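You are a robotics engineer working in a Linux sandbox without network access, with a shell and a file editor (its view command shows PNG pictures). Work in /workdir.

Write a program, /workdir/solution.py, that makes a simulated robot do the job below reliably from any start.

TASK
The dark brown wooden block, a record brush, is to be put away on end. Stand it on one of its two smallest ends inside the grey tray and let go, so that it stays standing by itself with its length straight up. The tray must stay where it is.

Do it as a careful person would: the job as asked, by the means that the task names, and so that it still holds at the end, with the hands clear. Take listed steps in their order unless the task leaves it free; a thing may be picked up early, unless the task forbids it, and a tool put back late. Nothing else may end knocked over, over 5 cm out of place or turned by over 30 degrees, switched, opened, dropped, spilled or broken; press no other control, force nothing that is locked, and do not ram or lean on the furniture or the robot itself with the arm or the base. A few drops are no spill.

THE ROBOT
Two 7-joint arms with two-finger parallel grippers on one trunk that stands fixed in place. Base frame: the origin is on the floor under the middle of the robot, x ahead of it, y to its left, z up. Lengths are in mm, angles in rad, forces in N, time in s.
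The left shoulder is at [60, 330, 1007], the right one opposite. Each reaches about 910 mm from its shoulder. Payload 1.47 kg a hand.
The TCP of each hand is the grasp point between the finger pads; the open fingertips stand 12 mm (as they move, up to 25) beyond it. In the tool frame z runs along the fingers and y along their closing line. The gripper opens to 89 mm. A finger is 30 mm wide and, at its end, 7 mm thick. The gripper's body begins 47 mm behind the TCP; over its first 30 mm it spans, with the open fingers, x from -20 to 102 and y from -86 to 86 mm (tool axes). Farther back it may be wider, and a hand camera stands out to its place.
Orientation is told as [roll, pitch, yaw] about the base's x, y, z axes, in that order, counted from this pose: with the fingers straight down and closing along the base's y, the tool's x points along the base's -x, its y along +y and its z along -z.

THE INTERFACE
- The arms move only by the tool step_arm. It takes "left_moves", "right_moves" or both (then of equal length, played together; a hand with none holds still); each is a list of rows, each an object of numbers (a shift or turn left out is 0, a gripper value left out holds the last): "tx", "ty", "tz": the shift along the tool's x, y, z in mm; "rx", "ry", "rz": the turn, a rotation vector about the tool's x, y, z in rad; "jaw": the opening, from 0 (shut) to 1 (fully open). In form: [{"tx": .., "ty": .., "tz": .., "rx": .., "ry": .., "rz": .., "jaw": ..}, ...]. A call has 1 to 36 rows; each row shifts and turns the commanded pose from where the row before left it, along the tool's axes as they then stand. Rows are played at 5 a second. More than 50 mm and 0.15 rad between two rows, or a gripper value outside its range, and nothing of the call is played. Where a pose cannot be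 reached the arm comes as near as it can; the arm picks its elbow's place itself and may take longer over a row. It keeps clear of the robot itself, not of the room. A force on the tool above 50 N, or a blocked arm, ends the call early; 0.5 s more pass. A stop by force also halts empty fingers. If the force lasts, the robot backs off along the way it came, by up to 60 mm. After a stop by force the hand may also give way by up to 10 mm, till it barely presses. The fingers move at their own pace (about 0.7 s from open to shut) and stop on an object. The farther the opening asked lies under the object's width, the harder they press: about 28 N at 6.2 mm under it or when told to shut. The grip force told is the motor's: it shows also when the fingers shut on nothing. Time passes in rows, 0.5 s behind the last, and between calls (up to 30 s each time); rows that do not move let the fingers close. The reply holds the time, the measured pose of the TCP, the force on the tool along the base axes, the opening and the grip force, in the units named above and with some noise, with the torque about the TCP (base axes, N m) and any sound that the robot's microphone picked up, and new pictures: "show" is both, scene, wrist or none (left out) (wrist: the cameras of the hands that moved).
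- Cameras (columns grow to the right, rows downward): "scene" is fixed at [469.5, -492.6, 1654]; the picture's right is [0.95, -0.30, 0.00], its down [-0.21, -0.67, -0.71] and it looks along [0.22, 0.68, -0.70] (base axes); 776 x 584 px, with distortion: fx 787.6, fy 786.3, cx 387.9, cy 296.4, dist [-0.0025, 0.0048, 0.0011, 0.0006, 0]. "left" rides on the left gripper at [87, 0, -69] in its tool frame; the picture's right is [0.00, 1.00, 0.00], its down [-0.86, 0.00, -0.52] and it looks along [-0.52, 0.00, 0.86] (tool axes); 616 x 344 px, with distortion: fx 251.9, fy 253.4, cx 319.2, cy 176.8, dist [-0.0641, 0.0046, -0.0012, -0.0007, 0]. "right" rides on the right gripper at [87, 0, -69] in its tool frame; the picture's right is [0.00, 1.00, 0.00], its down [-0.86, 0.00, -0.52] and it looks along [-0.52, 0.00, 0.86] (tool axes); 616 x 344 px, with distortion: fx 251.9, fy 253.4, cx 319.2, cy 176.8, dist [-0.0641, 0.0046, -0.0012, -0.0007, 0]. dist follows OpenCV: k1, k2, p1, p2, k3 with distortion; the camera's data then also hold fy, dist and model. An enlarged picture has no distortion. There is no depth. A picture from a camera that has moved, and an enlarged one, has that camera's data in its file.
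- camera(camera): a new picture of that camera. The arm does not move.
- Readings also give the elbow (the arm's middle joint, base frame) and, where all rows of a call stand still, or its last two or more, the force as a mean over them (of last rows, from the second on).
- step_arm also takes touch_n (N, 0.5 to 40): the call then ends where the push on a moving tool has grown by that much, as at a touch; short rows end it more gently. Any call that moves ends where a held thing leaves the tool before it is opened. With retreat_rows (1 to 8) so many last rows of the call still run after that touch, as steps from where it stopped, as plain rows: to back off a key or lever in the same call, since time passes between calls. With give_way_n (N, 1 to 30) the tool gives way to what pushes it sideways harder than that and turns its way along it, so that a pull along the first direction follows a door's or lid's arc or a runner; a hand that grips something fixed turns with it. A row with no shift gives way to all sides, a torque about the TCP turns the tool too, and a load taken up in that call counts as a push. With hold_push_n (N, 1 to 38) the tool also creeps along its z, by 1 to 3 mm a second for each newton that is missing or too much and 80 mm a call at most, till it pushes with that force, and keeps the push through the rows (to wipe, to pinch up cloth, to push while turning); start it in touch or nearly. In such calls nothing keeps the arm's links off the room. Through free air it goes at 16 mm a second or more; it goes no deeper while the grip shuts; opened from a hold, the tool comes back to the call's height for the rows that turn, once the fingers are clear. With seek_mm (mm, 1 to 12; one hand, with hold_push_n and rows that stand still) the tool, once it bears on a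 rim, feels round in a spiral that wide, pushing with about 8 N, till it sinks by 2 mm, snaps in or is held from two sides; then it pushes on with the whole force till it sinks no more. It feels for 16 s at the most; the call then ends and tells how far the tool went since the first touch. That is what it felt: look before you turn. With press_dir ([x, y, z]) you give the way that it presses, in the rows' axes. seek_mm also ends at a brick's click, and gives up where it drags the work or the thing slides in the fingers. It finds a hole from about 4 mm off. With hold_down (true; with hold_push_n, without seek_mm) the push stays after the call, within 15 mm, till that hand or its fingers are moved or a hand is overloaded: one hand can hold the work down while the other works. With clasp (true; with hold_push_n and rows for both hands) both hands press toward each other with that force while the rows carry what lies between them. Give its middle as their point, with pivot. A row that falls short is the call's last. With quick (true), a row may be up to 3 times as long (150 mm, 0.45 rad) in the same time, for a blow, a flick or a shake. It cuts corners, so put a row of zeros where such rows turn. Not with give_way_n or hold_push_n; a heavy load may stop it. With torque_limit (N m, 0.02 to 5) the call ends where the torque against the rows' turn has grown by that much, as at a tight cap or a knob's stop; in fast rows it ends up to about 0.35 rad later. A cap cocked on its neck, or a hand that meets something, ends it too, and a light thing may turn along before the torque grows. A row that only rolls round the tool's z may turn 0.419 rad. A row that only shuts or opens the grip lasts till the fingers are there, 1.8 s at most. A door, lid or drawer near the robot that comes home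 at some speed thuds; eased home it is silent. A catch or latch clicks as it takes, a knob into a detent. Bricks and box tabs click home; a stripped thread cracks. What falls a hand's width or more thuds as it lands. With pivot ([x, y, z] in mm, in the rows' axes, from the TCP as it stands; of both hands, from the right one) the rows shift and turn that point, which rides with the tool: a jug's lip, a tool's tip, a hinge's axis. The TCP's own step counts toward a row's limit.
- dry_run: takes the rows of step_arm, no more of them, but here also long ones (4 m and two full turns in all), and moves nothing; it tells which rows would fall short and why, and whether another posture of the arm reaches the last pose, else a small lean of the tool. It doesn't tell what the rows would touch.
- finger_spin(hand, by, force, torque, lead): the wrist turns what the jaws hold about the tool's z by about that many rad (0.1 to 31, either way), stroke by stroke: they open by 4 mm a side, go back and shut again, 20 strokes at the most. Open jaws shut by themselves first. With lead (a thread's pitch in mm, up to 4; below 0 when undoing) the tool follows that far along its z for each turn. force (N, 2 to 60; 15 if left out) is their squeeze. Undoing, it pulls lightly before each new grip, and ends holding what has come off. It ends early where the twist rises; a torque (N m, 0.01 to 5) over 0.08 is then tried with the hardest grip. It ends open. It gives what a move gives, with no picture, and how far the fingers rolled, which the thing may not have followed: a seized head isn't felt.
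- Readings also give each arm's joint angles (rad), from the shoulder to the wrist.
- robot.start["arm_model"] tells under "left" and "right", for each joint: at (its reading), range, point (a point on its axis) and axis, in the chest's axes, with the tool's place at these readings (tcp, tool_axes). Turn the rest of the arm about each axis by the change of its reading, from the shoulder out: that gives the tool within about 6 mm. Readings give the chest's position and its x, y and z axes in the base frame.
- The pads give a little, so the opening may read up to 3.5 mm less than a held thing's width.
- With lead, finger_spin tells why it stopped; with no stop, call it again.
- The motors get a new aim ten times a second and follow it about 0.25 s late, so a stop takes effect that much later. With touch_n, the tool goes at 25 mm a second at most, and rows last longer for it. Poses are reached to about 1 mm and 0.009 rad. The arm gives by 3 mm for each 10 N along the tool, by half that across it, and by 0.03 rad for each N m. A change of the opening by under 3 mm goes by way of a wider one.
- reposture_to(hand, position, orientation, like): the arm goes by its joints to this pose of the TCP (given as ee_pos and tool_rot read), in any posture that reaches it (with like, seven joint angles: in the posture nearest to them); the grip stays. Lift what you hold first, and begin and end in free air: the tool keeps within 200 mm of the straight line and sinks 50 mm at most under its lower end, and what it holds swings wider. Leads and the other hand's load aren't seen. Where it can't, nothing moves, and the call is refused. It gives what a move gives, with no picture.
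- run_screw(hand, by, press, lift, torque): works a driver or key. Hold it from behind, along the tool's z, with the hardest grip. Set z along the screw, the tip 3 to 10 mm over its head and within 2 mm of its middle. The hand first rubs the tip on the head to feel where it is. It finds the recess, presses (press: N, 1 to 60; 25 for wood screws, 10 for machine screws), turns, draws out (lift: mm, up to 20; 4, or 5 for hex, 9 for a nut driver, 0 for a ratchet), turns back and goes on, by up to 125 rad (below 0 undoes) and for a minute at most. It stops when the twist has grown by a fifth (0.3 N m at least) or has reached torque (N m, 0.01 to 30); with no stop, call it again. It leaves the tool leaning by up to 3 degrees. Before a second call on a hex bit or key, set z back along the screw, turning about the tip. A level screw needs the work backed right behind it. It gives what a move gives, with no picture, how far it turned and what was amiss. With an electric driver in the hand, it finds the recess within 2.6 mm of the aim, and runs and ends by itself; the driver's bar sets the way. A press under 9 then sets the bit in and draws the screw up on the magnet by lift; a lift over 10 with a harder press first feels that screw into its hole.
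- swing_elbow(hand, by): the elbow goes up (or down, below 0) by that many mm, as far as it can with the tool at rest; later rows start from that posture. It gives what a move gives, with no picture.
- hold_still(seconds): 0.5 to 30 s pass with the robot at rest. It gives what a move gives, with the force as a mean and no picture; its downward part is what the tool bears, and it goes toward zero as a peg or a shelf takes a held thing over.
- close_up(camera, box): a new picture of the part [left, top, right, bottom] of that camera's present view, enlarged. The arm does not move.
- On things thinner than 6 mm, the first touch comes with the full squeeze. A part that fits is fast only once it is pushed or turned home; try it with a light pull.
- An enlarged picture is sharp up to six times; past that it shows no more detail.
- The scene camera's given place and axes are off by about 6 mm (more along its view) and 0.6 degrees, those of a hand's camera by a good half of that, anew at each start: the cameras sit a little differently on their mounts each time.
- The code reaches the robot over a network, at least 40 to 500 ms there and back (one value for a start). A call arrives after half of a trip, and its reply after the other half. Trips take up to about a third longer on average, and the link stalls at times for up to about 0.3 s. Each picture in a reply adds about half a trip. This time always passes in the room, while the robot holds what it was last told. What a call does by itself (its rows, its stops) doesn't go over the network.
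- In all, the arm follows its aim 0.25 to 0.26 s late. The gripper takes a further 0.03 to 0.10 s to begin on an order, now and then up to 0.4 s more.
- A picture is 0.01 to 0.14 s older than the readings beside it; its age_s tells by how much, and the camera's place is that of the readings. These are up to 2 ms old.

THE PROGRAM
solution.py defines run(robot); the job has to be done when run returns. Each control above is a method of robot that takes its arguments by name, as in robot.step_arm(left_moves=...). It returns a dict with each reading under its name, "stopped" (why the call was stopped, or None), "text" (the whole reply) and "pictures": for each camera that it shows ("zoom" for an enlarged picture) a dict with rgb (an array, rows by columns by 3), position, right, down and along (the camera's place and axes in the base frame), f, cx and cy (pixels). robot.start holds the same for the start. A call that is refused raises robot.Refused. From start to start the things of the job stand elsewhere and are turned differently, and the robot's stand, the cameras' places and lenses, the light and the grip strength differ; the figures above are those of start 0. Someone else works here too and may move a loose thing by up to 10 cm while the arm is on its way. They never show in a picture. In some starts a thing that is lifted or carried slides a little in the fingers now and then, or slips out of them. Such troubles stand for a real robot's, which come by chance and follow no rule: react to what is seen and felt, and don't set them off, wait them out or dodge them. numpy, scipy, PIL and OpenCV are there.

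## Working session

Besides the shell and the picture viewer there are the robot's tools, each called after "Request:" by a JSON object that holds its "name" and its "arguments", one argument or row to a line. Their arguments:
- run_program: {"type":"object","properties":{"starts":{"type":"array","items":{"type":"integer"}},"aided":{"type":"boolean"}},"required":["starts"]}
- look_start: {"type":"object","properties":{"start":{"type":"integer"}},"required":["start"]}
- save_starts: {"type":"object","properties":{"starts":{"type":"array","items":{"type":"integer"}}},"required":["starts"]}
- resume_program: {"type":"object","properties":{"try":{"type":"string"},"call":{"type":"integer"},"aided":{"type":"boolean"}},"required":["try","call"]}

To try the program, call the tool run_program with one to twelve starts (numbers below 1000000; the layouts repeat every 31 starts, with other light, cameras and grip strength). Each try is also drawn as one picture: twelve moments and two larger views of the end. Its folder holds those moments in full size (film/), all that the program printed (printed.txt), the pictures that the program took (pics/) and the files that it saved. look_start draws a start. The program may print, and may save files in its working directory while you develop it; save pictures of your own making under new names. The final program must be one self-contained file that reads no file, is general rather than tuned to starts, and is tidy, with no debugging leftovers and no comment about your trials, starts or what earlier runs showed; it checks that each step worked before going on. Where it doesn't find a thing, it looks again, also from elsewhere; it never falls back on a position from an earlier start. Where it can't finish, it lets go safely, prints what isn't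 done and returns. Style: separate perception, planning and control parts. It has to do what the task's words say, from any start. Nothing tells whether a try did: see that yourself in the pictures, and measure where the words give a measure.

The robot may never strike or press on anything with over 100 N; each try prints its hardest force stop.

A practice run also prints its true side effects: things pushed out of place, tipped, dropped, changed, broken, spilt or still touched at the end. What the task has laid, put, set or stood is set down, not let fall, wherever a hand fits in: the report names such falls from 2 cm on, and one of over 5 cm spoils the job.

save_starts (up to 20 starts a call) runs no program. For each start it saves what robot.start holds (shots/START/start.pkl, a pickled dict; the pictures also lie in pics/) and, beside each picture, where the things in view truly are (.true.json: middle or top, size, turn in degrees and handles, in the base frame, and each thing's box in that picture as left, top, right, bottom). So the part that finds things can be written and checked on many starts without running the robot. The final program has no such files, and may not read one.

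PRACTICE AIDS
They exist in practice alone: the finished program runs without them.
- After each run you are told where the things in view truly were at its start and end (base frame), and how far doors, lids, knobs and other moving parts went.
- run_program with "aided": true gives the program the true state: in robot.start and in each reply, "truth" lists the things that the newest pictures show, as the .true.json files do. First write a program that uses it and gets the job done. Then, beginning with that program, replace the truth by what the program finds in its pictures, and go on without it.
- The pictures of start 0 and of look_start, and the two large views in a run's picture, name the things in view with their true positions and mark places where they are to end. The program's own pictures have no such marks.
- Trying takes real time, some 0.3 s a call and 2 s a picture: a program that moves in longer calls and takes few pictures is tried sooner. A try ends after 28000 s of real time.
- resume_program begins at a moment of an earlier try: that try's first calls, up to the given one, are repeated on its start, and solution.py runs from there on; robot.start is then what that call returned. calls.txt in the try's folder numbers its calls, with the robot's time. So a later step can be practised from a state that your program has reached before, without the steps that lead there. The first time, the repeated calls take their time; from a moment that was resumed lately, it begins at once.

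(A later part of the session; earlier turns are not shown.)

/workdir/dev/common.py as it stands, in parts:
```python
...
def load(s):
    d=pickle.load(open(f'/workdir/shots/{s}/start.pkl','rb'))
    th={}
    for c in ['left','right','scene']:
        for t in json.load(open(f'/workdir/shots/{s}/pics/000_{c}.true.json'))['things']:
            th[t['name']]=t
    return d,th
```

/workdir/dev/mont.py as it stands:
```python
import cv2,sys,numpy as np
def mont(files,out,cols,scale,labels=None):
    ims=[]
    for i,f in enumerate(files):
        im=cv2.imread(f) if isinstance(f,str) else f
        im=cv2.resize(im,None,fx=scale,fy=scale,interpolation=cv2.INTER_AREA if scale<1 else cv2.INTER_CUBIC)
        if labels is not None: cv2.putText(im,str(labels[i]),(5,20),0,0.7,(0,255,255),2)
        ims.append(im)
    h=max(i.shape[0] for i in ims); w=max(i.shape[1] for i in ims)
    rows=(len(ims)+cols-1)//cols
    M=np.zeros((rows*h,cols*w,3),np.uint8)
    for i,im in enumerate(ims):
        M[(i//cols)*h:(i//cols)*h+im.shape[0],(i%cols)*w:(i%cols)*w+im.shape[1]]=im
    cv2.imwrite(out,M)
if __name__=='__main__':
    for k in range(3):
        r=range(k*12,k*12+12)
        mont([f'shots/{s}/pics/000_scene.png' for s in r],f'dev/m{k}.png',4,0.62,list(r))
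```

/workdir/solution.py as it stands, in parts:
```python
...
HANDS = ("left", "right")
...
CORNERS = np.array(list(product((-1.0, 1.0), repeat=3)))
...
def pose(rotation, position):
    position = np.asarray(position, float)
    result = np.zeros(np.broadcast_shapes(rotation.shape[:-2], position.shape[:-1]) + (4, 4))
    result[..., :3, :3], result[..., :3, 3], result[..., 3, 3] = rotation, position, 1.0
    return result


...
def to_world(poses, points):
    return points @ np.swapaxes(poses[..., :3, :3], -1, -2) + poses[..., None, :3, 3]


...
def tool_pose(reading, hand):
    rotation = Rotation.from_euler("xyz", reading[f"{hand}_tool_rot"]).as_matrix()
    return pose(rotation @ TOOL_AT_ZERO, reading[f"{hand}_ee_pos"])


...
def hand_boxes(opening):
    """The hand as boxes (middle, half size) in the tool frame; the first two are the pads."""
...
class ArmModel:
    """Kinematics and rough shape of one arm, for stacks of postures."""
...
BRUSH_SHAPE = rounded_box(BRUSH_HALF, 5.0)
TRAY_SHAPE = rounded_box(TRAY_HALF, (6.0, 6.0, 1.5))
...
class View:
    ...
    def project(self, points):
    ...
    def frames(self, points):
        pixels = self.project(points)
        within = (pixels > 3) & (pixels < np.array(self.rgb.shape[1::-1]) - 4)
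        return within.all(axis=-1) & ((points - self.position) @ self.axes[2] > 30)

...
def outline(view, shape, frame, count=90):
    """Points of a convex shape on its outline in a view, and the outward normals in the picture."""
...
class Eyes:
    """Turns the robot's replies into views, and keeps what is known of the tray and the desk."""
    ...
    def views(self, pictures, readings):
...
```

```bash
        tray, brush = self.eyes.tray, tool @ hold
        steps = np.arange(-180, 181, 20.0)
        x, y, aside = np.array(list(product(steps, steps, (-0.35, 0.0, 0.35)))).T
        spots = brush[:3, 3] + np.c_[x, y, 0 * x]
        spots[:, 2] = ground(tray, spots) + BRUSH_HALF[2]
        goals = pose(headed(bearing(self.arms[hand].shoulder, spots) + aside), spots)
        points = to_world(goals, BRUSH_POINTS)
        regrasps = goals @ self.pinches.tools[self.pinches.costs.argmin()]
        costs = (np.hypot(x, y) / 100 + 2 * self._reach_cost(hand, regrasps)
                 + tight(self.room(points).min(axis=1), 40.0, 12.0)
                 + tight(self.eyes.desk.edge_distance(points).min(axis=1), 50.0, 10.0))
        low = ground(tray, brush[:3, 3]) - self.desk_height + 7.0
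        return self._carries(hand, tool, joints, hold, goals, costs, {low: 0.0, CARRY_HEIGHT: 1.5})

    def _carries(self, hand, tool, joints, hold, goals, costs, heights):
        """Carries to the goals (brush poses) at the heights given with their costs, best first."""
        ends = goals @ np.linalg.inv(hold)
        distance, angle = gap_between(ends, tool)
        costs = costs + self._reach_cost(hand, ends) + 0.4 * angle + distance / 300
        good = np.argsort(costs)[:60]
        costs[good] += tight(hand_gaps(self._room_over_ground, ends[good],
                                       np.full(len(good), RELEASED)), 20.0, 3.0)
        good = [i for i in good[np.argsort(costs[good])][:16] if np.isfinite(costs[i])]
        load = np.concatenate([hand_points(HOLDING), to_world(hold, BRUSH_POINTS)])
        options = []
        for i, long_way, height in product(good, (False, True), heights):
            path, roll = turning_path(tool, ends[i], long_way)
            if roll < 4.4:
                points = to_world(path, load)
                lifts = np.outer(self.desk_height + height - points[..., 2].min(axis=1), UP)
                gaps = self.room(points + lifts[:, None]).min(axis=1)
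                cost = tight(gaps.min() - min(gaps[0], 14.0), 0.0, -10.0) if gaps.min() > 3 else np.inf
                options.append((costs[i] + heights[height] + cost + 0.1 * roll,
                                Carry(shifted(path, lifts), ends[i])))
        options = [option for option in options if np.isfinite(option[0])]
        if not options:
            return []
        postures, miss = self.arms[hand].follow(
            np.array([[*carry.path, carry.goal] for _, carry in options]), joints)
        strain = self._posture_cost(hand, postures[:, 1:]).max(axis=1)
        costs = np.where(miss < 2.0, strain + [cost for cost, _ in options], np.inf)
        return [options[i][1] for i in np.argsort(costs) if np.isfinite(costs[i])]


E
cat > src/5_control.py <<'E'
# =============================================================================================
# Control
# =============================================================================================

class Setback(Exception):
    """A step did not work; the job may go on from a fresh look."""


class Impasse(Exception):
    """The job cannot be finished."""


def rows_along(poses):
    """The rows of step_arm that lead from each pose to the next."""
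    steps = np.linalg.inv(poses[:-1]) @ poses[1:]
    numbers = np.c_[steps[:, :3, 3], rotvec_of(steps[:, :3, :3])].round(5).tolist()
    return [dict(zip(("tx", "ty", "tz", "rx", "ry", "rz"), row)) for row in numbers]


class Body:
    """The robot's controls in terms of poses; it keeps the newest readings."""

    def __init__(self, robot):
        self.robot = robot
        self.readings = dict(robot.start)

    def tool(self, hand):
        return tool_pose(self.readings, hand)

    def joints(self, hand):
        return np.array(self.readings[f"{hand}_joint angles"])

    def opening(self, hand):
        return self.readings[f"{hand}_grip_width"]

    def _play(self, hand, rows, **options):
        """Play rows; the reason is returned if they were stopped."""
        for first in range(0, len(rows), 36):
            reply = self.robot.step_arm(**{f"{hand}_moves": rows[first:first + 36]}, **options)
            self.readings.update(reply)
            if reply["stopped"]:
                return reply["stopped"]
        return None

    def _rows(self, hand, poses, step, angle):
        tool = self.tool(hand)
        return rows_along(np.concatenate([tool[None], subdivide([tool, *poses], step, angle)]))

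    def can_follow(self, hand, poses):
        rows = self._rows(hand, poses, 150.0, 0.45)
        return "fall short" not in self.robot.dry_run(**{f"{hand}_moves": rows})["text"]

    def move(self, hand, poses, opening=None, step=20.0):
        """Go through the poses and come to rest at the last."""
        rows = self._rows(hand, poses, step, 0.12) + [{"tz": 0.0}, {"tz": 0.0}]
        if opening is not None:
            rows[0]["jaw"] = opening / JAW_SPAN
        stopped = self._play(hand, rows)
        if stopped:
            raise Setback(f"a move was {stopped}")
        if gap_between(self.tool(hand), poses[-1])[0] > 8.0:
            raise Setback("the arm fell short of a pose")

    def feel_towards(self, hand, target, step):
        """Go towards a pose in short steps; True if a touch ended the way."""
        stopped = self._play(hand, self._rows(hand, [target], step, 0.05), touch_n=3.0)
        return stopped is not None

    def set_jaws(self, hand, opening):
        """Open or shut the fingers gently."""
        start, end = max(self.opening(hand), HOLDING), max(opening, HOLDING - 8.0)
        stages = np.linspace(start, end, int(abs(end - start) / 8.0) + 2)[1:]
        rows = [{"jaw": min(1.0, width / JAW_SPAN)} for width in (*stages, opening)]
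        return self._play(hand, rows + [{"tz": 0.0}])

    def reposture(self, hand, tool, joints):
        orientation = Rotation.from_matrix(tool[:3, :3] @ TOOL_AT_ZERO).as_euler("xyz")
        reply = self.robot.reposture_to(hand=hand, position=tool[:3, 3].tolist(),
                                        orientation=orientation.tolist(), like=joints.tolist())
        self.readings.update(reply)
        if reply["stopped"]:
            raise Setback(f"a change of posture was {reply['stopped']}")
        self.move(hand, [tool])

    def pictures(self, cameras):
        return {camera: self.robot.camera(camera=camera)["pictures"][camera] for camera in cameras}


class Job:
    """Finds the brush, picks it up, stands it in the tray and checks each of these steps."""

    ATTEMPTS = 10

    def __init__(self, robot):
        self.robot, self.body = robot, Body(robot)
        self.arms = {hand: ArmModel(robot.start, hand) for hand in HANDS}
        self.eyes = Eyes(self.arms)
        self.planner = Planner(self.arms, self.eyes)
        self.hands = []
        self.hand = None
        self.brush = None
        self.hold = None

    def do(self):
        self.survey()
        for _ in range(self.ATTEMPTS):
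            try:
                self.pick_up()
                standing = self.put_down()
                self.let_go()
                self.find_brush(everywhere=True)
                if standing and self.stands_in_tray():
                    return
            except (Setback, self.robot.Refused) as setback:
                print(f"Trying again: {setback}")
                self.let_go()
                self.find_brush(everywhere=True)
        raise Impasse("it did not work in many attempts")

    # ----- looking -----

    def look(self, cameras):
        views = self.eyes.views(self.body.pictures(cameras), self.body.readings)
        if self.eyes.tray is not None:
            self.eyes.track_tray(views)
        return views

    def survey(self):
        """Find the tray, the hands that stand free to work at it, the brush and the clutter."""
        views = self.eyes.views(self.robot.start["pictures"], self.body.readings)
        for pan in (0.0, 0.4, -0.8, None):
            if self.eyes.locate_tray(views):
                break
            if pan is None:
                raise Impasse("the tray was not found")
            for hand in HANDS:
                tool = self.body.tool(hand)
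                self.body.move(hand, [pose(headed(pan) @ tool[:3, :3], tool[:3, 3] + 25.0 * UP)])
            views = self.look(("scene", *HANDS))
        for hand in HANDS:
            ends = np.array([self.body.tool(hand)[:3, 3], self.eyes.tray[:3, 3]])
            if np.ptp(bearing(self.arms[hand].shoulder, ends)) < np.radians(50):
                self.hands.append(hand)
        self.hands = self.hands or [self.nearest_hand(self.eyes.tray[:3, 3], HANDS)]
        self.brush = find_brush(views, self.eyes.tray)
        self.eyes.desk.add(views, self.eyes.tray, self.brush)
        if self.brush is None:
            self.search()

    def find_brush(self, everywhere=False):
        """Find the brush anew: with the working hand's camera, then with all, then from elsewhere."""
        own = [] if self.hand is None else [self.hand]
        views = self.look(own)
        brush = None if everywhere else find_brush(views, self.eyes.tray, self.brush)
        if brush is None:
            views += self.look([camera for camera in ("scene", *self.hands) if camera not in own])
            brush = find_brush(views, self.eyes.tray, self.brush)
        if brush is None:
            return self.search()
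        self.brush = brush
        if everywhere:
            self.eyes.desk.add(views, self.eyes.tray, brush)

    def search(self):
        """Look down on the brush's last place and on places all round the tray."""
        around = [[0, 0, 0], [0, -200, 0], [0, 200, 0], [200, 0, 0], [-200, 0, 0]]
        places = [] if self.brush is None else [self.brush[:3, 3]]
        for place in places + list(to_world(self.eyes.tray, np.array(around, float))):
            hand = self.nearest_hand(place, self.hands)
            self.take_over(hand, *self.planner.lookout(hand, place))
            views = self.look(("scene", *self.hands))
            brush = find_brush(views, self.eyes.tray)
            self.eyes.desk.add(views, self.eyes.tray, brush)
            if brush is not None:
                self.brush = brush
                return
        raise Impasse("the brush was not found")

    def measure_hold(self):
        """Check that the brush is between the fingers, and see how it sits there."""
        if self.body.opening(self.hand) < HOLDING - 10.0:
            raise Setback("the brush is not in the hand")
        tool, views = self.body.tool(self.hand), self.look([self.hand])
        hold = find_held_brush(views, self.eyes.tray, tool, self.hold)
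        if hold is None:
            hold = find_held_brush(views + self.look(["scene"]), self.eyes.tray, tool, self.hold)
        if hold is None:
            raise Setback("the brush cannot be made out in the hand")
        self.hold = hold

    def stands_in_tray(self):
        corners = to_world(self.brush, CORNERS * BRUSH_HALF)
        return abs(self.brush[2, 0]) > 0.995 and in_tray(self.eyes.tray, corners, TRAY_WALL).all()

    # ----- getting into place -----

    def nearest_hand(self, point, hands):
        return min(hands, key=lambda hand: np.linalg.norm(point - self.arms[hand].shoulder))

    def rise(self, hand):
        """Bring a hand up to where it can swing freely."""
        tool = self.body.tool(hand)
        rise = self.planner.desk_height + 190.0 - tool[2, 3]
        if rise > 10.0:
            inward = -headed(bearing(self.arms[hand].shoulder, tool[:3, 3]))[:, 0]
            self.body.move(hand, [shifted(tool, min(rise, HOVER) * UP),
                                  shifted(tool, rise * UP + 40.0 * inward)], step=30.0)

    def park(self, hand):
        """Rest a hand as it began, but out in front of its own shoulder."""
        arm, start = self.arms[hand], tool_pose(self.robot.start, hand)
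        ahead = headed(np.copysign(0.17, -arm.shoulder[1]))[:2, 0]
        tool = pose(start[:3, :3], np.r_[arm.shoulder[:2] + 320.0 * ahead, start[2, 3]])
        if gap_between(self.body.tool(hand), tool)[0] > 20.0:
            self.rise(hand)
            joints, _ = arm.solve(tool[None], self.robot.start[f"{hand}_joint angles"])
            self.body.reposture(hand, tool, joints[0])

    def take_over(self, hand, tool, joints):
        """Make this the working hand and bring it to a high pose, the other out of its way."""
        for other in self.hands:
            if other != hand:
                self.park(other)
        self.hand = hand
        self.rise(hand)
        self.body.reposture(hand, tool, joints)

    # ----- picking up -----

    def pick_up(self):
        """Close in on the brush, looking and planning anew after every move, and grip it."""
        for _ in range(12):
            tool = self.body.tool(self.hand or self.hands[0])
            grasp = self.planner.grasp(self.brush, self.hands, self.hand, tool)
            if grasp is None:
                self.search()
                continue
            hover = shifted(grasp.tool, HOVER * UP)
            distance, angle = gap_between(tool, hover)
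            if grasp.hand != self.hand or not self.planner.can_glide(
                    grasp, tool, self.body.joints(self.hand), self.brush):
                self.take_over(grasp.hand, *self.planner.lookout(grasp.hand, grasp.tool[:3, 3],
                                                                 grasp.tool[:3, :3]))
                self.find_brush(everywhere=True)
                continue
            self.body.move(self.hand, [hover], grasp.opening)
            if distance > 12.0 or angle > 0.15:
                self.find_brush()
            elif self.straddle(grasp):
                return self.pinch(grasp)
        raise Impasse("no way was found to grip the brush")

    def straddle(self, grasp):
        """Lower the fingers round the brush; False if it turns out not to lie between them."""
        planned = self.brush
        touched = self.body.feel_towards(self.hand, grasp.tool, 3.0)
        tool = self.body.tool(self.hand)
        blocked = touched and tool[2, 3] - grasp.tool[2, 3] > 9.0
        if not blocked:
            self.body.move(self.hand, [shifted(tool, FLOOR_GAP * UP) if touched else grasp.tool])
            seen = find_brush(self.look([self.hand]), self.eyes.tray, planned)
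            if seen is not None and same_place(seen, planned):
                return True
        if blocked:
            self.planner.failed.append(grasp.tool)
        self.body.move(self.hand, [shifted(grasp.tool, HOVER * UP)], step=10.0)
        self.find_brush()
        return False

    def pinch(self, grasp):
        self.body.set_jaws(self.hand, 0.0)
        width = self.body.opening(self.hand)
        if not HOLDING - 7.0 < width < HOLDING + 4.0:
            self.planner.failed.append(grasp.tool)
            self.body.set_jaws(self.hand, grasp.opening)
            raise Setback(f"the fingers stopped {width:.0f} mm apart, not flat on the brush")
        self.hold = grasp.hold
        self.measure_hold()

    # ----- putting down -----

    def choose_carry(self, upright):
        ways = self.planner.ways_to_stand if upright else self.planner.ways_to_lay
        carries = ways(self.hand, self.body.tool(self.hand), self.body.joints(self.hand), self.hold)
        return next((carry for carry in carries[:6]
                     if self.body.can_follow(self.hand, [*carry.path, carry.goal])), None)

    def put_down(self):
        """Stand the brush in the tray, or else lay it down for a better grip; True if it stands."""
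        upright = pad_contact(self.hold) > 300.0
        for _ in range(10):
            carry = self.choose_carry(upright)
            if carry is None and upright:
                upright, carry = False, self.choose_carry(False)
            if carry is None:
                raise Setback("no way was found to carry the brush")
            distance, angle = gap_between(self.body.tool(self.hand), carry.path[-1])
            share = min(1.0, 1.9 / max(angle, 0.1))
            self.body.move(self.hand, carry.path[:round(share * len(carry.path))])
            if not upright or (distance < 15.0 and angle < 0.12):
                self.lower(carry.goal)
                if not upright:
                    return False
                self.measure_hold()
                if abs((self.body.tool(self.hand) @ self.hold)[2, 0]) > np.cos(0.09):
                    return True
            else:
                self.measure_hold()
        raise Setback("the brush does not keep still in the fingers")

    def lower(self, goal):
        """Bring the held brush down till something bears it, about at the tool's goal pose."""
        touched = (self.body.feel_towards(self.hand, shifted(goal, 12.0 * UP), 3.0)
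                   if self.body.tool(self.hand)[2, 3] > goal[2, 3] + 14.0 else False)
        if not touched and not self.body.feel_towards(self.hand, shifted(goal, -20.0 * UP), 1.0):
            raise Setback("the brush met no support")

    def let_go(self):
        """Set down whatever is still held, open the fingers and draw the hand back and up."""
        if self.hand is None:
            return
        if self.hold is not None:
            self.brush = self.body.tool(self.hand) @ self.hold
            self.hold = None
            self.body.set_jaws(self.hand, RELEASED)
        tool = self.body.tool(self.hand)
        back = shifted(tool, -60.0 * tool[:3, 2])
        self.body.move(self.hand, [back, shifted(back, 30.0 * (UP - tool[:3, 2]))], step=12.0)


def same_place(a, b):
    """Whether two poses of the brush agree, whichever end and side they count from."""
    return np.linalg.norm(a[:3, 3] - b[:3, 3]) < 8.0 and abs(a[:3, 0] @ b[:3, 0]) > np.cos(0.12)


def run(robot):
    job = Job(robot)
    try:
        job.do()
        print("Done: the brush stands on end in the tray.")
    except (Impasse, Setback, robot.Refused) as reason:
        print(f"Not done: the brush does not stand in the tray, because {reason}.")
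E
cat > dev/debug_tail.py <<'E'


# ---- dev only ----
_run = run
def run(robot):
    import pickle, time, traceback
    np.set_printoptions(precision=1, suppress=True, linewidth=200)
    LOG = [("start", {}, robot.start)]
    state = {"truth": robot.start.get("truth")}
    class Spy:
        start = robot.start; Refused = robot.Refused
        def __getattr__(self, name):
            f = getattr(robot, name)
            def g(**k):
                r = f(**k); LOG.append((name, k, r))
                if r.get("truth"): state["truth"] = r["truth"]
                if r.get("stopped"): print("   #%d %s stopped: %s" % (len(LOG) - 1, name, r["stopped"][:70]), r.get("left_force"), r.get("right_force"))
                if name == "dry_run" and "fall short" in r["text"]: print("   dry:", r["text"][:150])
                return r
            return g
    def truth(name):
        t = state["truth"] or []
        if isinstance(t, dict): t = t.get("things", [])
        return next((x for x in t if x["name"] == name), None)
    def tell(B):
        if B is None: return "None"
        t = truth("record brush"); yaw = np.degrees(np.arctan2(B[1, 0], B[0, 0])); el = np.degrees(np.arcsin(np.clip(B[2, 0], -1, 1)))
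        s = "%s yaw %.0f el %.1f" % (B[:3, 3], yaw, el)
        if t: s += " | err %s yaw %.1f truetilt %s" % (B[:3, 3] - t["centre"], (yaw - t["yaw"] + 90) % 180 - 90, t.get("tilt"))
        return s
    def wrap(cls, name, after):
        f = getattr(cls, name)
        def g(self, *a, **k):
            t0 = time.process_time(); r = f(self, *a, **k)
            LOG.append(("note", name, {kk: getattr(job[0], kk) for kk in ("brush", "hold", "hand")} | {"tray": job[0].eyes.tray} if job else {}))
            print("#%d %s (%.1fs): %s" % (sum(l[0] != "note" for l in LOG) - 1, name, time.process_time() - t0, after(self, r, *a, **k))); return r
        setattr(cls, name, g); undo.append((cls, name, f))
    undo = []; job = []
    f0 = Job.__init__
    def init(self, r): f0(self, r); job.append(self)
    Job.__init__ = init; undo.append((Job, "__init__", f0))
    def trayerr(self):
        t = truth("recycling tray"); T = self.eyes.tray
        return " tray %s" % (T[:3, 3] - t["centre"] if t else T[:3, 3])
    def holdtxt(H):
        T = np.linalg.inv(H); return "depth %.1f h %.1f slant %.1f area %.0f" % (T[0, 3] + 52, T[2, 3] + 16, np.degrees(np.arctan2(-T[2, 2], T[0, 2])), pad_contact(H))
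    wrap(Job, "survey", lambda s, r: tell(s.brush) + trayerr(s))
    wrap(Job, "find_brush", lambda s, r, **k: tell(s.brush) + trayerr(s))
    wrap(Job, "search", lambda s, r: tell(s.brush) + trayerr(s))
    wrap(Job, "measure_hold", lambda s, r: holdtxt(s.hold) + " w %.1f " % s.body.opening(s.hand) + tell(s.body.tool(s.hand) @ s.hold) + trayerr(s))
    wrap(Job, "straddle", lambda s, r, g: "%s z %.1f q %s" % (r, s.body.tool(s.hand)[2, 3], s.body.joints(s.hand)))
    wrap(Job, "lower", lambda s, r, g: "dz %.1f F %s" % (s.body.tool(s.hand)[2, 3] - g[2, 3], s.body.readings[s.hand + "_force"]))
    wrap(Job, "choose_carry", lambda s, r, u: "upright %s " % u + ("None" if r is None else "goal %s head %.0f slack %.0f" % (r.goal[:3, 3], np.degrees(np.arctan2(r.goal[1, 2], r.goal[0, 2])), s.arms[s.hand].slack(r.goal))))
    def gtxt(s, g, B, *a):
        if g is None: return "None"
        sk = np.degrees(np.arccos(min(1, abs((g.tool @ g.hold)[:3, 0] @ B[:3, 0]))))
        return "%s %s skew %.0f open %.0f slack %.0f gap %.1f" % (g.hand, holdtxt(g.hold), sk, g.opening, s.arms[g.hand].slack(g.tool), s.room(to_world(g.tool, hand_points(g.opening))).min())
    wrap(Planner, "grasp", gtxt)
    try:
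        _run(Spy())
    except Exception:
        traceback.print_exc()
        print(traceback.format_exc())
    finally:
        for c, n, f in undo: setattr(c, n, f)
        pickle.dump(LOG, open("log.pkl", "wb"))
E
cat > dev/build.sh <<'E'
#!/bin/bash
cd /workdir; cat src/[0-9]_*.py > solution.py
if [ "$1" = debug ]; then cat dev/debug_tail.py >> solution.py; fi
E
dev/build.sh; cat > dev/t6.py <<'E'
import sys,time;sys.path.insert(0,'/workdir')
from solution import *
from t3 import start
def holdtxt(H):
    T = np.linalg.inv(H); return "depth %.0f h %.0f slant %.0f area %.0f" % (T[0, 3] + 52, T[2, 3] + 16, np.degrees(np.arctan2(-T[2, 2], T[0, 2])), pad_contact(H))
t0=time.time();P=None
print(len(hand_points(89.)))
for s in map(int,sys.argv[1:]):
    d,th,eyes,V,B=start(s)
    b=th['record brush'];t=th['recycling tray']
    B=pose(headed(np.radians(b['yaw'])),b['centre']);eyes.tray=pose(headed(np.radians(t['yaw'])),t['centre'])
    t0=time.time()
    if P is None: P=Planner(eyes.arms,eyes);print('pinches',len(P.pinches.costs),time.time()-t0);t0=time.time()
    P.arms,P.eyes=eyes.arms,eyes
    g=P.grasp(B,HANDS if s%31!=13 else ['left'],None,tool_pose(d,'left'));t1=time.time()
    if g is None: print(s,'NONE',t1-t0);continue
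    sk = np.degrees(np.arccos(min(1, abs((g.tool @ g.hold)[:3, 0] @ B[:3, 0]))))
    lo,q=P.lookout(g.hand,g.tool[:3,3],g.tool[:3,:3]);gl=P.can_glide(g,lo,q,B)
    W=P.ways_to_stand(g.hand,g.tool,g.joints,g.hold);t2=time.time()
    L=P.ways_to_lay(g.hand,g.tool,g.joints,g.hold);t3=time.time()
    txt=''
    if W:
        c=W[0];qq,m=P.arms[g.hand].follow(np.array([[*c.path,c.goal]]),g.joints)
        txt='aside %.0f off %.0f j7 %.2f slack %.0f post %.1f top %.0f'%(np.degrees(np.arctan2(c.goal[1,2],c.goal[0,2])-bearing(P.arms[g.hand].shoulder,c.goal[:3,3])),np.linalg.norm((c.goal@g.hold)[:2,3]-t['centre'][:2]),qq[0,-1,6],P.arms[g.hand].slack(c.goal),P._posture_cost(g.hand,qq).max(),c.path[-1,2,3]-c.goal[2,3])
    print(s,"%s %s skew %.0f open %.0f slack %.0f gap %.1f post %.1f" % (g.hand, holdtxt(g.hold), sk, g.opening, P.arms[g.hand].slack(g.tool), P.room(to_world(g.tool, hand_points(g.opening))).min(),P._posture_cost(g.hand,g.joints[None])[0]),gl,'|',len(W),txt,'| lay',len(L),'t %.1f %.1f %.1f'%(t1-t0,t2-t1,t3-t2))
E
cd dev; python3 t6.py $(seq 0 30)
```

```text
548
pinches 5571 0.5416147708892822
0 left depth 14 h 30 slant 32 area 730 skew 0 open 89 slack 38 gap 40.4 post 0.0 True | 51 aside 41 off 0 j7 -1.82 slack 189 post 0.0 top 42 | lay 32 t 0.1 0.7 0.3
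1 right depth 6 h 38 slant 45 area 439 skew 0 open 46 slack 45 gap 5.5 post 0.0 True | 55 aside -21 off 0 j7 -2.17 slack 54 post 0.0 top 42 | lay 32 t 1.7 0.8 0.3
2 right depth 22 h 31 slant 38 area 740 skew 0 open 89 slack 145 gap 72.5 post 0.0 True | 61 aside 41 off 0 j7 1.97 slack 49 post 0.0 top 42 | lay 32 t 0.2 0.7 0.3
3 left depth 22 h 32 slant 45 area 725 skew 0 open 89 slack 110 gap 19.5 post 0.0 True | 51 aside -41 off 0 j7 1.40 slack 225 post 0.0 top 42 | lay 32 t 0.1 0.6 0.3
4 right depth 14 h 30 slant 32 area 730 skew 12 open 89 slack 36 gap 100.4 post 0.0 True | 53 aside 41 off 0 j7 2.06 slack 47 post 0.0 top 42 | lay 32 t 0.2 0.8 0.3
5 left depth 22 h 32 slant 45 area 725 skew 0 open 89 slack 45 gap 21.4 post 0.0 True | 48 aside 41 off 0 j7 -1.58 slack 139 post 0.0 top 42 | lay 32 t 0.1 0.8 0.3
6 right depth 6 h 34 slant 27 area 464 skew 42 open 89 slack 15 gap 53.8 post 0.1 True | 52 aside 31 off 0 j7 2.22 slack 42 post 0.0 top 42 | lay 32 t 0.1 0.5 0.2
7 right depth 22 h 38 slant 45 area 488 skew 6 open 60 slack 75 gap 8.0 post 0.0 True | 62 aside 41 off 0 j7 1.76 slack 69 post 0.0 top 42 | lay 32 t 0.5 0.5 0.2
8 left depth 22 h 31 slant 38 area 740 skew 18 open 89 slack 35 gap 21.3 post 0.0 True | 48 aside 41 off 0 j7 -1.67 slack 166 post 0.0 top 42 | lay 32 t 0.1 0.5 0.2
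9 left depth 22 h 32 slant 45 area 725 skew 6 open 60 slack 99 gap 11.8 post 0.0 True | 50 aside -41 off 0 j7 1.49 slack 182 post 0.0 top 42 | lay 32 t 0.1 0.5 0.2
10 right depth 6 h 28 slant 27 area 646 skew 36 open 89 slack 24 gap 56.7 post 0.0 True | 18 aside -10 off 24 j7 -2.63 slack 29 post 0.0 top 42 | lay 32 t 0.1 0.5 0.2
11 right depth 6 h 28 slant 27 area 646 skew 42 open 89 slack 12 gap 88.2 post 0.0 True | 52 aside -20 off 0 j7 -2.39 slack 47 post 0.0 top 42 | lay 32 t 0.1 0.5 0.2
12 left depth 14 h 30 slant 32 area 730 skew 36 open 89 slack 23 gap 28.0 post 0.6 True | 53 aside 41 off 0 j7 -1.84 slack 148 post 0.0 top 42 | lay 32 t 0.1 0.6 0.3
13 left depth 14 h 30 slant 32 area 730 skew 12 open 89 slack 32 gap 112.7 post 0.0 True | 53 aside 41 off 0 j7 -1.97 slack 116 post 0.0 top 42 | lay 0 t 0.1 0.6 0.1
14 right depth 22 h 31 slant 38 area 740 skew 0 open 89 slack 103 gap 48.1 post 0.0 True | 62 aside 41 off 0 j7 1.90 slack 65 post 0.0 top 42 | lay 32 t 0.1 0.5 0.2
15 left depth 14 h 30 slant 32 area 730 skew 6 open 89 slack 31 gap 29.7 post 0.0 True | 51 aside -41 off 0 j7 1.81 slack 190 post 0.0 top 42 | lay 32 t 0.1 0.6 0.2
16 right depth 22 h 31 slant 38 area 740 skew 0 open 89 slack 52 gap 18.8 post 0.0 True | 59 aside 41 off 0 j7 1.89 slack 58 post 0.0 top 42 | lay 32 t 0.1 0.5 0.2
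17 right depth 22 h 30 slant 32 area 775 skew 30 open 89 slack 35 gap 27.9 post 0.0 True | 42 aside -10 off 24 j7 -2.57 slack 42 post 0.0 top 42 | lay 19 t 0.1 0.5 0.2
18 right depth 14 h 28 slant 27 area 765 skew 24 open 89 slack 28 gap 24.2 post 0.0 True | 53 aside -20 off 0 j7 -2.38 slack 49 post 0.0 top 42 | lay 32 t 0.1 0.5 0.2
19 left depth 6 h 30 slant 32 area 627 skew 30 open 89 slack 19 gap 10.0 post 0.0 True | 53 aside 31 off 0 j7 -2.04 slack 118 post 0.0 top 42 | lay 32 t 0.1 0.5 0.2
20 left depth 6 h 30 slant 32 area 627 skew 12 open 89 slack 14 gap 10.9 post 0.0 True | 52 aside -41 off 0 j7 1.86 slack 123 post 0.0 top 42 | lay 13 t 0.1 0.6 0.2
21 right depth 6 h 37 slant 38 area 449 skew 6 open 89 slack 184 gap 8.4 post 0.0 True | 57 aside -31 off 0 j7 -2.01 slack 78 post 0.0 top 42 | lay 32 t 1.0 0.6 0.2
22 left depth 22 h 31 slant 38 area 740 skew 0 open 89 slack 68 gap 22.9 post 0.0 True | 49 aside 41 off 0 j7 -1.65 slack 208 post 0.0 top 42 | lay 32 t 0.1 0.5 0.2
23 left depth 22 h 37 slant 38 area 518 skew 0 open 52 slack 41 gap 9.0 post 0.0 True | 48 aside -41 off 0 j7 1.61 slack 188 post 0.0 top 42 | lay 32 t 0.2 0.4 0.2
24 right depth 22 h 31 slant 38 area 740 skew 0 open 89 slack 71 gap 111.3 post 0.0 True | 59 aside -31 off 0 j7 -1.99 slack 76 post 0.0 top 42 | lay 32 t 0.1 0.5 0.2
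25 right depth 14 h 30 slant 32 area 730 skew 30 open 89 slack 32 gap 131.0 post 0.0 True | 53 aside -31 off 0 j7 -2.13 slack 56 post 0.0 top 42 | lay 32 t 0.1 0.5 0.2
26 right depth 22 h 31 slant 38 area 740 skew 0 open 89 slack 63 gap 17.3 post 0.0 True | 59 aside -31 off 0 j7 -2.00 slack 76 post 0.0 top 42 | lay 32 t 0.3 0.6 0.2
27 left depth 14 h 28 slant 27 area 765 skew 36 open 89 slack 28 gap 153.1 post 0.0 True | 55 aside -41 off 0 j7 2.14 slack 293 post 0.0 top 42 | lay 32 t 0.1 0.6 0.2
28 left depth 22 h 31 slant 38 area 740 skew 0 open 89 slack 80 gap 12.9 post 0.0 True | 51 aside -31 off 0 j7 1.80 slack 184 post 0.0 top 42 | lay 32 t 0.1 0.6 0.2
29 left depth 22 h 31 slant 38 area 740 skew 0 open 89 slack 81 gap 13.8 post 0.0 True | 50 aside -41 off 0 j7 1.73 slack 166 post 0.0 top 42 | lay 32 t 0.1 0.7 0.3
30 right depth -2 h 28 slant 27 area 503 skew 24 open 72 slack 8 gap 11.0 post 0.0 True | 53 aside -10 off 0 j7 -2.61 slack 42 post 0.0 top 42 | lay 32 t 0.1 0.5 0.2
```

```bash
cd /workdir && dev/build.sh debug
```

```text
(no output)
```

Request:
{"name": "run_program", "arguments": {
  "starts": [0],
  "aided": true
}}

```text
start 0: the program ran to its end; ended at 74 s after 31 calls; force stops 0; side effects: none; picture: runs/006_start0/film.png
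truly, at the start (base frame, mm): record brush middle [886.0, -11.0, 866.0], turned 150.0 degrees; recycling tray middle [651.0, 155.0, 865.0], turned 45.0 degrees; stapler arm middle [489.0, 261.0, 891.0], turned to -0.0 degrees (shut 0.0, open 9.0); stapler middle [488.0, 262.0, 866.0], turned -45.0 degrees; tape dispenser middle [339.0, 410.0, 886.0], turned -45.0 degrees
truly, at the end (base frame, mm): record brush middle [649.0, 157.0, 906.0], turned 24.0 degrees; recycling tray middle [651.0, 155.0, 865.0], turned 45.0 degrees; stapler arm middle [489.0, 261.0, 891.0], turned to -0.0 degrees (shut 0.0, open 9.0); stapler middle [488.0, 262.0, 866.0], turned -45.0 degrees; cash box right latch middle [595.0, 464.0, 907.0], turned to 0.2 degrees (shut 0.0, open 100.0); tape dispenser middle [339.0, 410.0, 886.0], turned -45.0 degrees
truly, parts that move: stapler arm turns from 0 (shut) to 9 (open) degrees: -0 at the start, -0 to -0 on the way, -0 at the end; cash box right latch turns from 0 (shut) to 100 (open) degrees: 0.2 at the start, 0.2 to 0.2 on the way, 0.2 at the end; cash box lid turns from 0 (shut) to 100 (open) degrees: -0.2 at the start, -0.2 to -0.2 on the way, -0.2 at the end
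#0 survey (11.6s): [884.4 -13.  855. ] yaw 152 el 0.0 | err [ -1.6  -2.  -11. ] yaw 1.8 truetilt 0 tray [  0.2  -1.2 -11. ]
#0 grasp (0.1s): left depth 14.0 h 29.7 slant 32.0 area 730 skew 0 open 89 slack 39 gap 40.6
#7 find_brush (5.6s): [889.  -11.8 867. ] yaw -29 el 0.0 | err [ 3.  -0.8  1. ] yaw 1.4 truetilt 0 tray [-1.5 -1.1  1. ]
#7 grasp (0.1s): left depth 14.0 h 29.7 slant 32.0 area 730 skew 0 open 89 slack 36 gap 43.6
#9 find_brush (0.3s): [889.4 -11.1 867. ] yaw 150 el 0.0 | err [ 3.4 -0.1  1. ] yaw 0.4 truetilt 0 tray [-1.5 -1.1  1. ]
#9 grasp (0.1s): left depth 14.0 h 29.7 slant 32.0 area 730 skew 0 open 89 slack 35 gap 42.8
#13 straddle (0.3s): True z 880.6 q [ 0.2  1.1  0.3  1.1  0.  -0.  -0.4]
#15 measure_hold (0.1s): depth 13.3 h 37.5 slant 33.1 area 444 w 33.9 [889.4 -11.6 860.1] yaw -30 el 1.2 | err [ 2.4 -1.6 -5.9] yaw 0.2 truetilt 0 tray [-1.5 -1.1  1. ]
#16 choose_carry (0.7s): upright True goal [629.8 145.3 946.8] head 23 slack 198
#18 measure_hold (0.5s): depth 15.0 h 39.2 slant 35.0 area 400 w 33.9 [717.2 105.8 954.5] yaw -60 el -58.0 | err [ 5.2  3.8 -2.5] yaw -6.2 truetilt 83 tray [-2.1 -2.3  1. ]
#19 choose_carry (0.5s): upright True goal [627.6 143.6 945.1] head 23 slack 205
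#21 measure_hold (0.5s): depth 14.4 h 38.6 slant 35.0 area 414 w 33.9 [648.7 153.8 950. ] yaw 115 el -89.8 | err [ 5.7  1.8 -2. ] yaw -87.5 truetilt 93 tray [0.1 2.3 1. ]
#22 choose_carry (0.4s): upright True goal [630.4 148.3 945.6] head 24 slack 203
   #38 step_arm stopped: stopped in row 18 (left hand): the force on the tool changed by as muc [0.1, 0.7, 0.6] [0.2, 0.7, -0.5]
#25 lower (0.0s): dz -3.7 F [0.1, 0.7, 0.6]
#26 measure_hold (0.4s): depth 13.6 h 35.7 slant 32.7 area 508 w 33.9 [650.5 157.8 904.3] yaw 30 el -87.7 | err [ 4.5  1.8 -2.7] yaw 6.0 truetilt 93 tray [ 0.4  3.1 -1.6]
#31 find_brush (4.2s): [647.7 157.7 905.5] yaw 23 el -87.7 | err [-1.3  0.7 -0.5] yaw -0.6 truetilt 90 tray [ 1.2  2.  -2.2]
Done: the brush stands on end in the tray.
```

View /workdir/runs/006_start0/film.png

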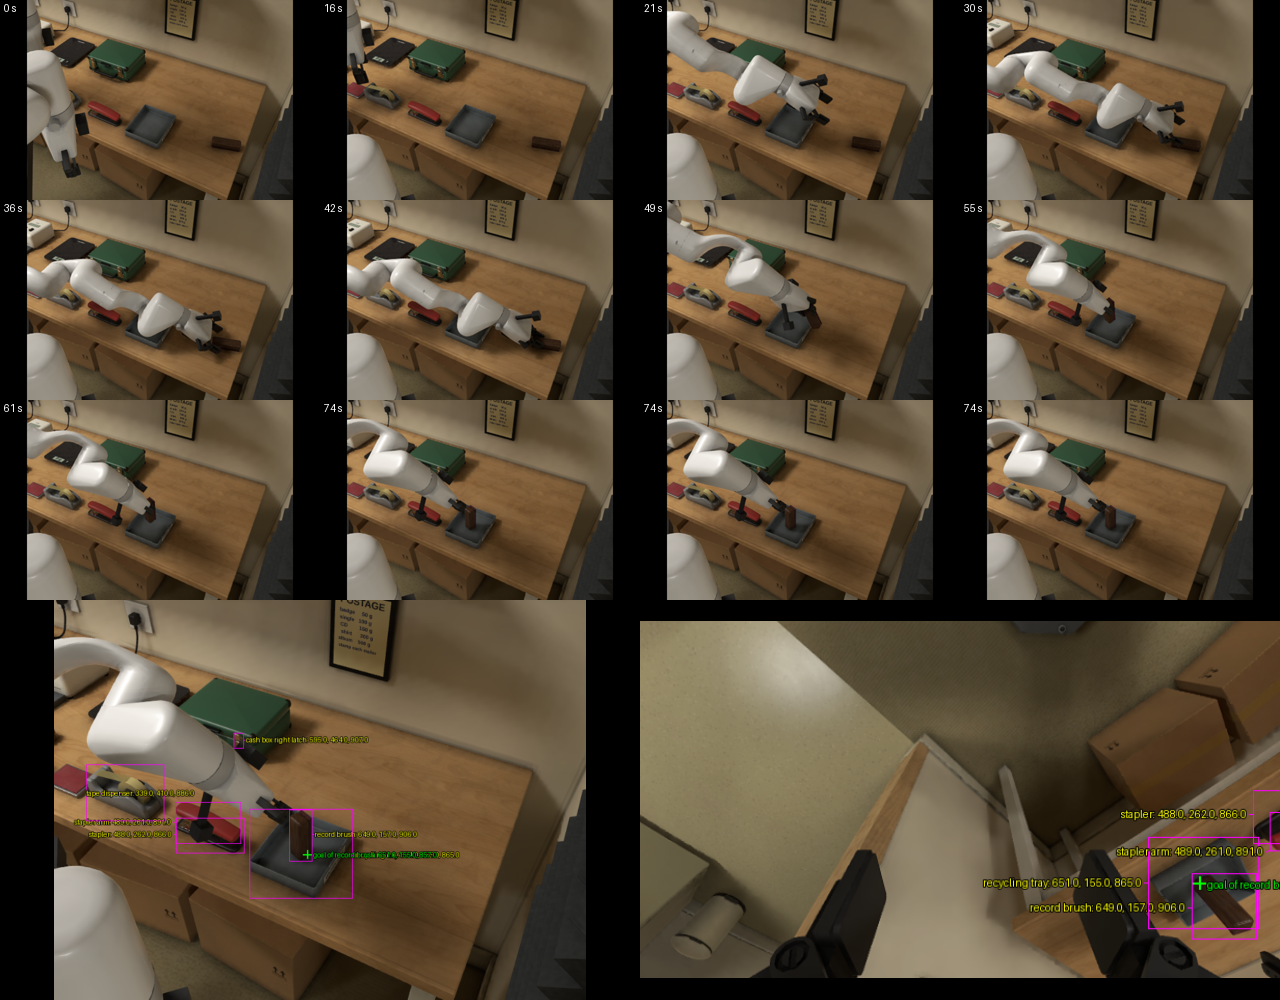

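```bash
cd /workdir; cat runs/006_start0/calls.txt | cut -c1-200; ls runs/006_start0/pics
```

```text
1 15.5 s reposture_to
2 16.7 s step_arm
3 19.9 s reposture_to
4 21.1 s step_arm
5 21.2 s camera
6 21.4 s camera
7 21.6 s camera
8 30.1 s step_arm
9 30.3 s camera
10 32.1 s step_arm
11 35.9 s step_arm
12 37.1 s step_arm
13 37.3 s camera
14 40.6 s step_arm
15 40.7 s camera
16 41.6 s dry_run
17 48.5 s step_arm
18 48.6 s camera
19 49.7 s dry_run
20 54.6 s step_arm
21 54.7 s camera
22 55.7 s dry_run
23 60.5 s step_arm
24 63.1 s step_arm
25 67.4 s step_arm
26 67.5 s camera
27 70.4 s step_arm
28 73.6 s step_arm
29 73.7 s camera
30 73.9 s camera
31 74.1 s camera
000_left.json
000_left.png
000_right.json
000_right.png
000_scene.json
000_scene.png
007_left.json
007_left.png
008_scene.json
008_scene.png
009_right.json
009_right.png
012_left.json
012_left.png
017_left.json
017_left.png
019_left.json
019_left.png
024_left.json
024_left.png
028_left.json
028_left.png
035_left.json
035_left.png
039_left.json
039_left.png
040_scene.json
040_scene.png
041_right.json
041_right.png
```

```bash
cd /workdir && dev/build.sh && cat > dev/replay.py <<'E'
import sys,pickle,glob;sys.path.insert(0,'/workdir')
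from solution import *
from mont import mont
np.set_printoptions(precision=1,suppress=True,linewidth=200)
def truth_of(r,name):
    t=r.get('truth') or []
    if isinstance(t,dict): t=t.get('things',[])
    return next((x for x in t if x['name']==name),None)
def replay(run):
    """yields (call no, view, readings, note-after, reply)"""
    L=pickle.load(open(glob.glob(f'/workdir/runs/{run}*/log.pkl')[0],'rb'))
    st=L[0][2];eyes=Eyes({h:ArmModel(st,h) for h in HANDS});R=dict(st);n=-1;out=[]
    for i,(name,k,r) in enumerate(L):
        if name=='note': continue
        n+=1
        if name!='dry_run': R.update(r)
        if r.get('pictures'):
            note=next(((l[1],l[2]) for l in L[i:] if l[0]=='note'),None)
            for v in eyes.views(r['pictures'],R): out.append((n,v,dict(R),note,r))
    return eyes,out,L
def draw(v,items,z=2):
    im=cv2.resize(v.rgb.astype('u1')[...,::-1],None,fx=z,fy=z,interpolation=cv2.INTER_CUBIC)
    for shape,T,col in items:
        if T is None: continue
        p,_=outline(v,shape,T,120);w=to_world(T,p)
        for q in v.project(w)[v.frames(w)]: cv2.circle(im,tuple(((q+.5)*z-.5).round().astype(int).tolist()),1,col,-1)
    return im
def overlay(v,R,note,z=2):
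    s=note[1];items=[(TRAY_SHAPE,s['tray'],(255,255,0))]
    if s['hold'] is not None and note[0]=='measure_hold': items.append((BRUSH_SHAPE,tool_pose(R,s['hand'])@s['hold'],(0,255,0)))
    else: items.append((BRUSH_SHAPE,s['brush'],(0,255,255)))
    if v.camera in HANDS:
        for m,h in hand_boxes(R[v.camera+'_grip_width'])[:2]: items.append((CORNERS*h,tool_pose(R,v.camera)@pose(np.eye(3),m),(255,0,255)))
    return draw(v,items,z)
if __name__=='__main__':
    eyes,out,L=replay(sys.argv[1]);want=list(map(int,sys.argv[2:]))
    sel=[o for o in out if not want or o[0] in want];print(eyes.offsets)
    z=1.5 if len(sel)<=6 else 1
    mont([np.clip(overlay(v,R,note,z)**1.0*1.3,0,255).astype('u1') for n,v,R,note,r in sel],'/workdir/dev/m5.png',2 if len(sel)<=6 else 3,1,[o[0] for o in sel])
E
cd dev; python3 replay.py 006 5 9 13 15 21 29
```

```text
{'scene': array([0., 0., 0.]), 'left': array([-0.5, -1.5,  5. ]), 'right': array([-3.2, -0.1, -1.6])}
```

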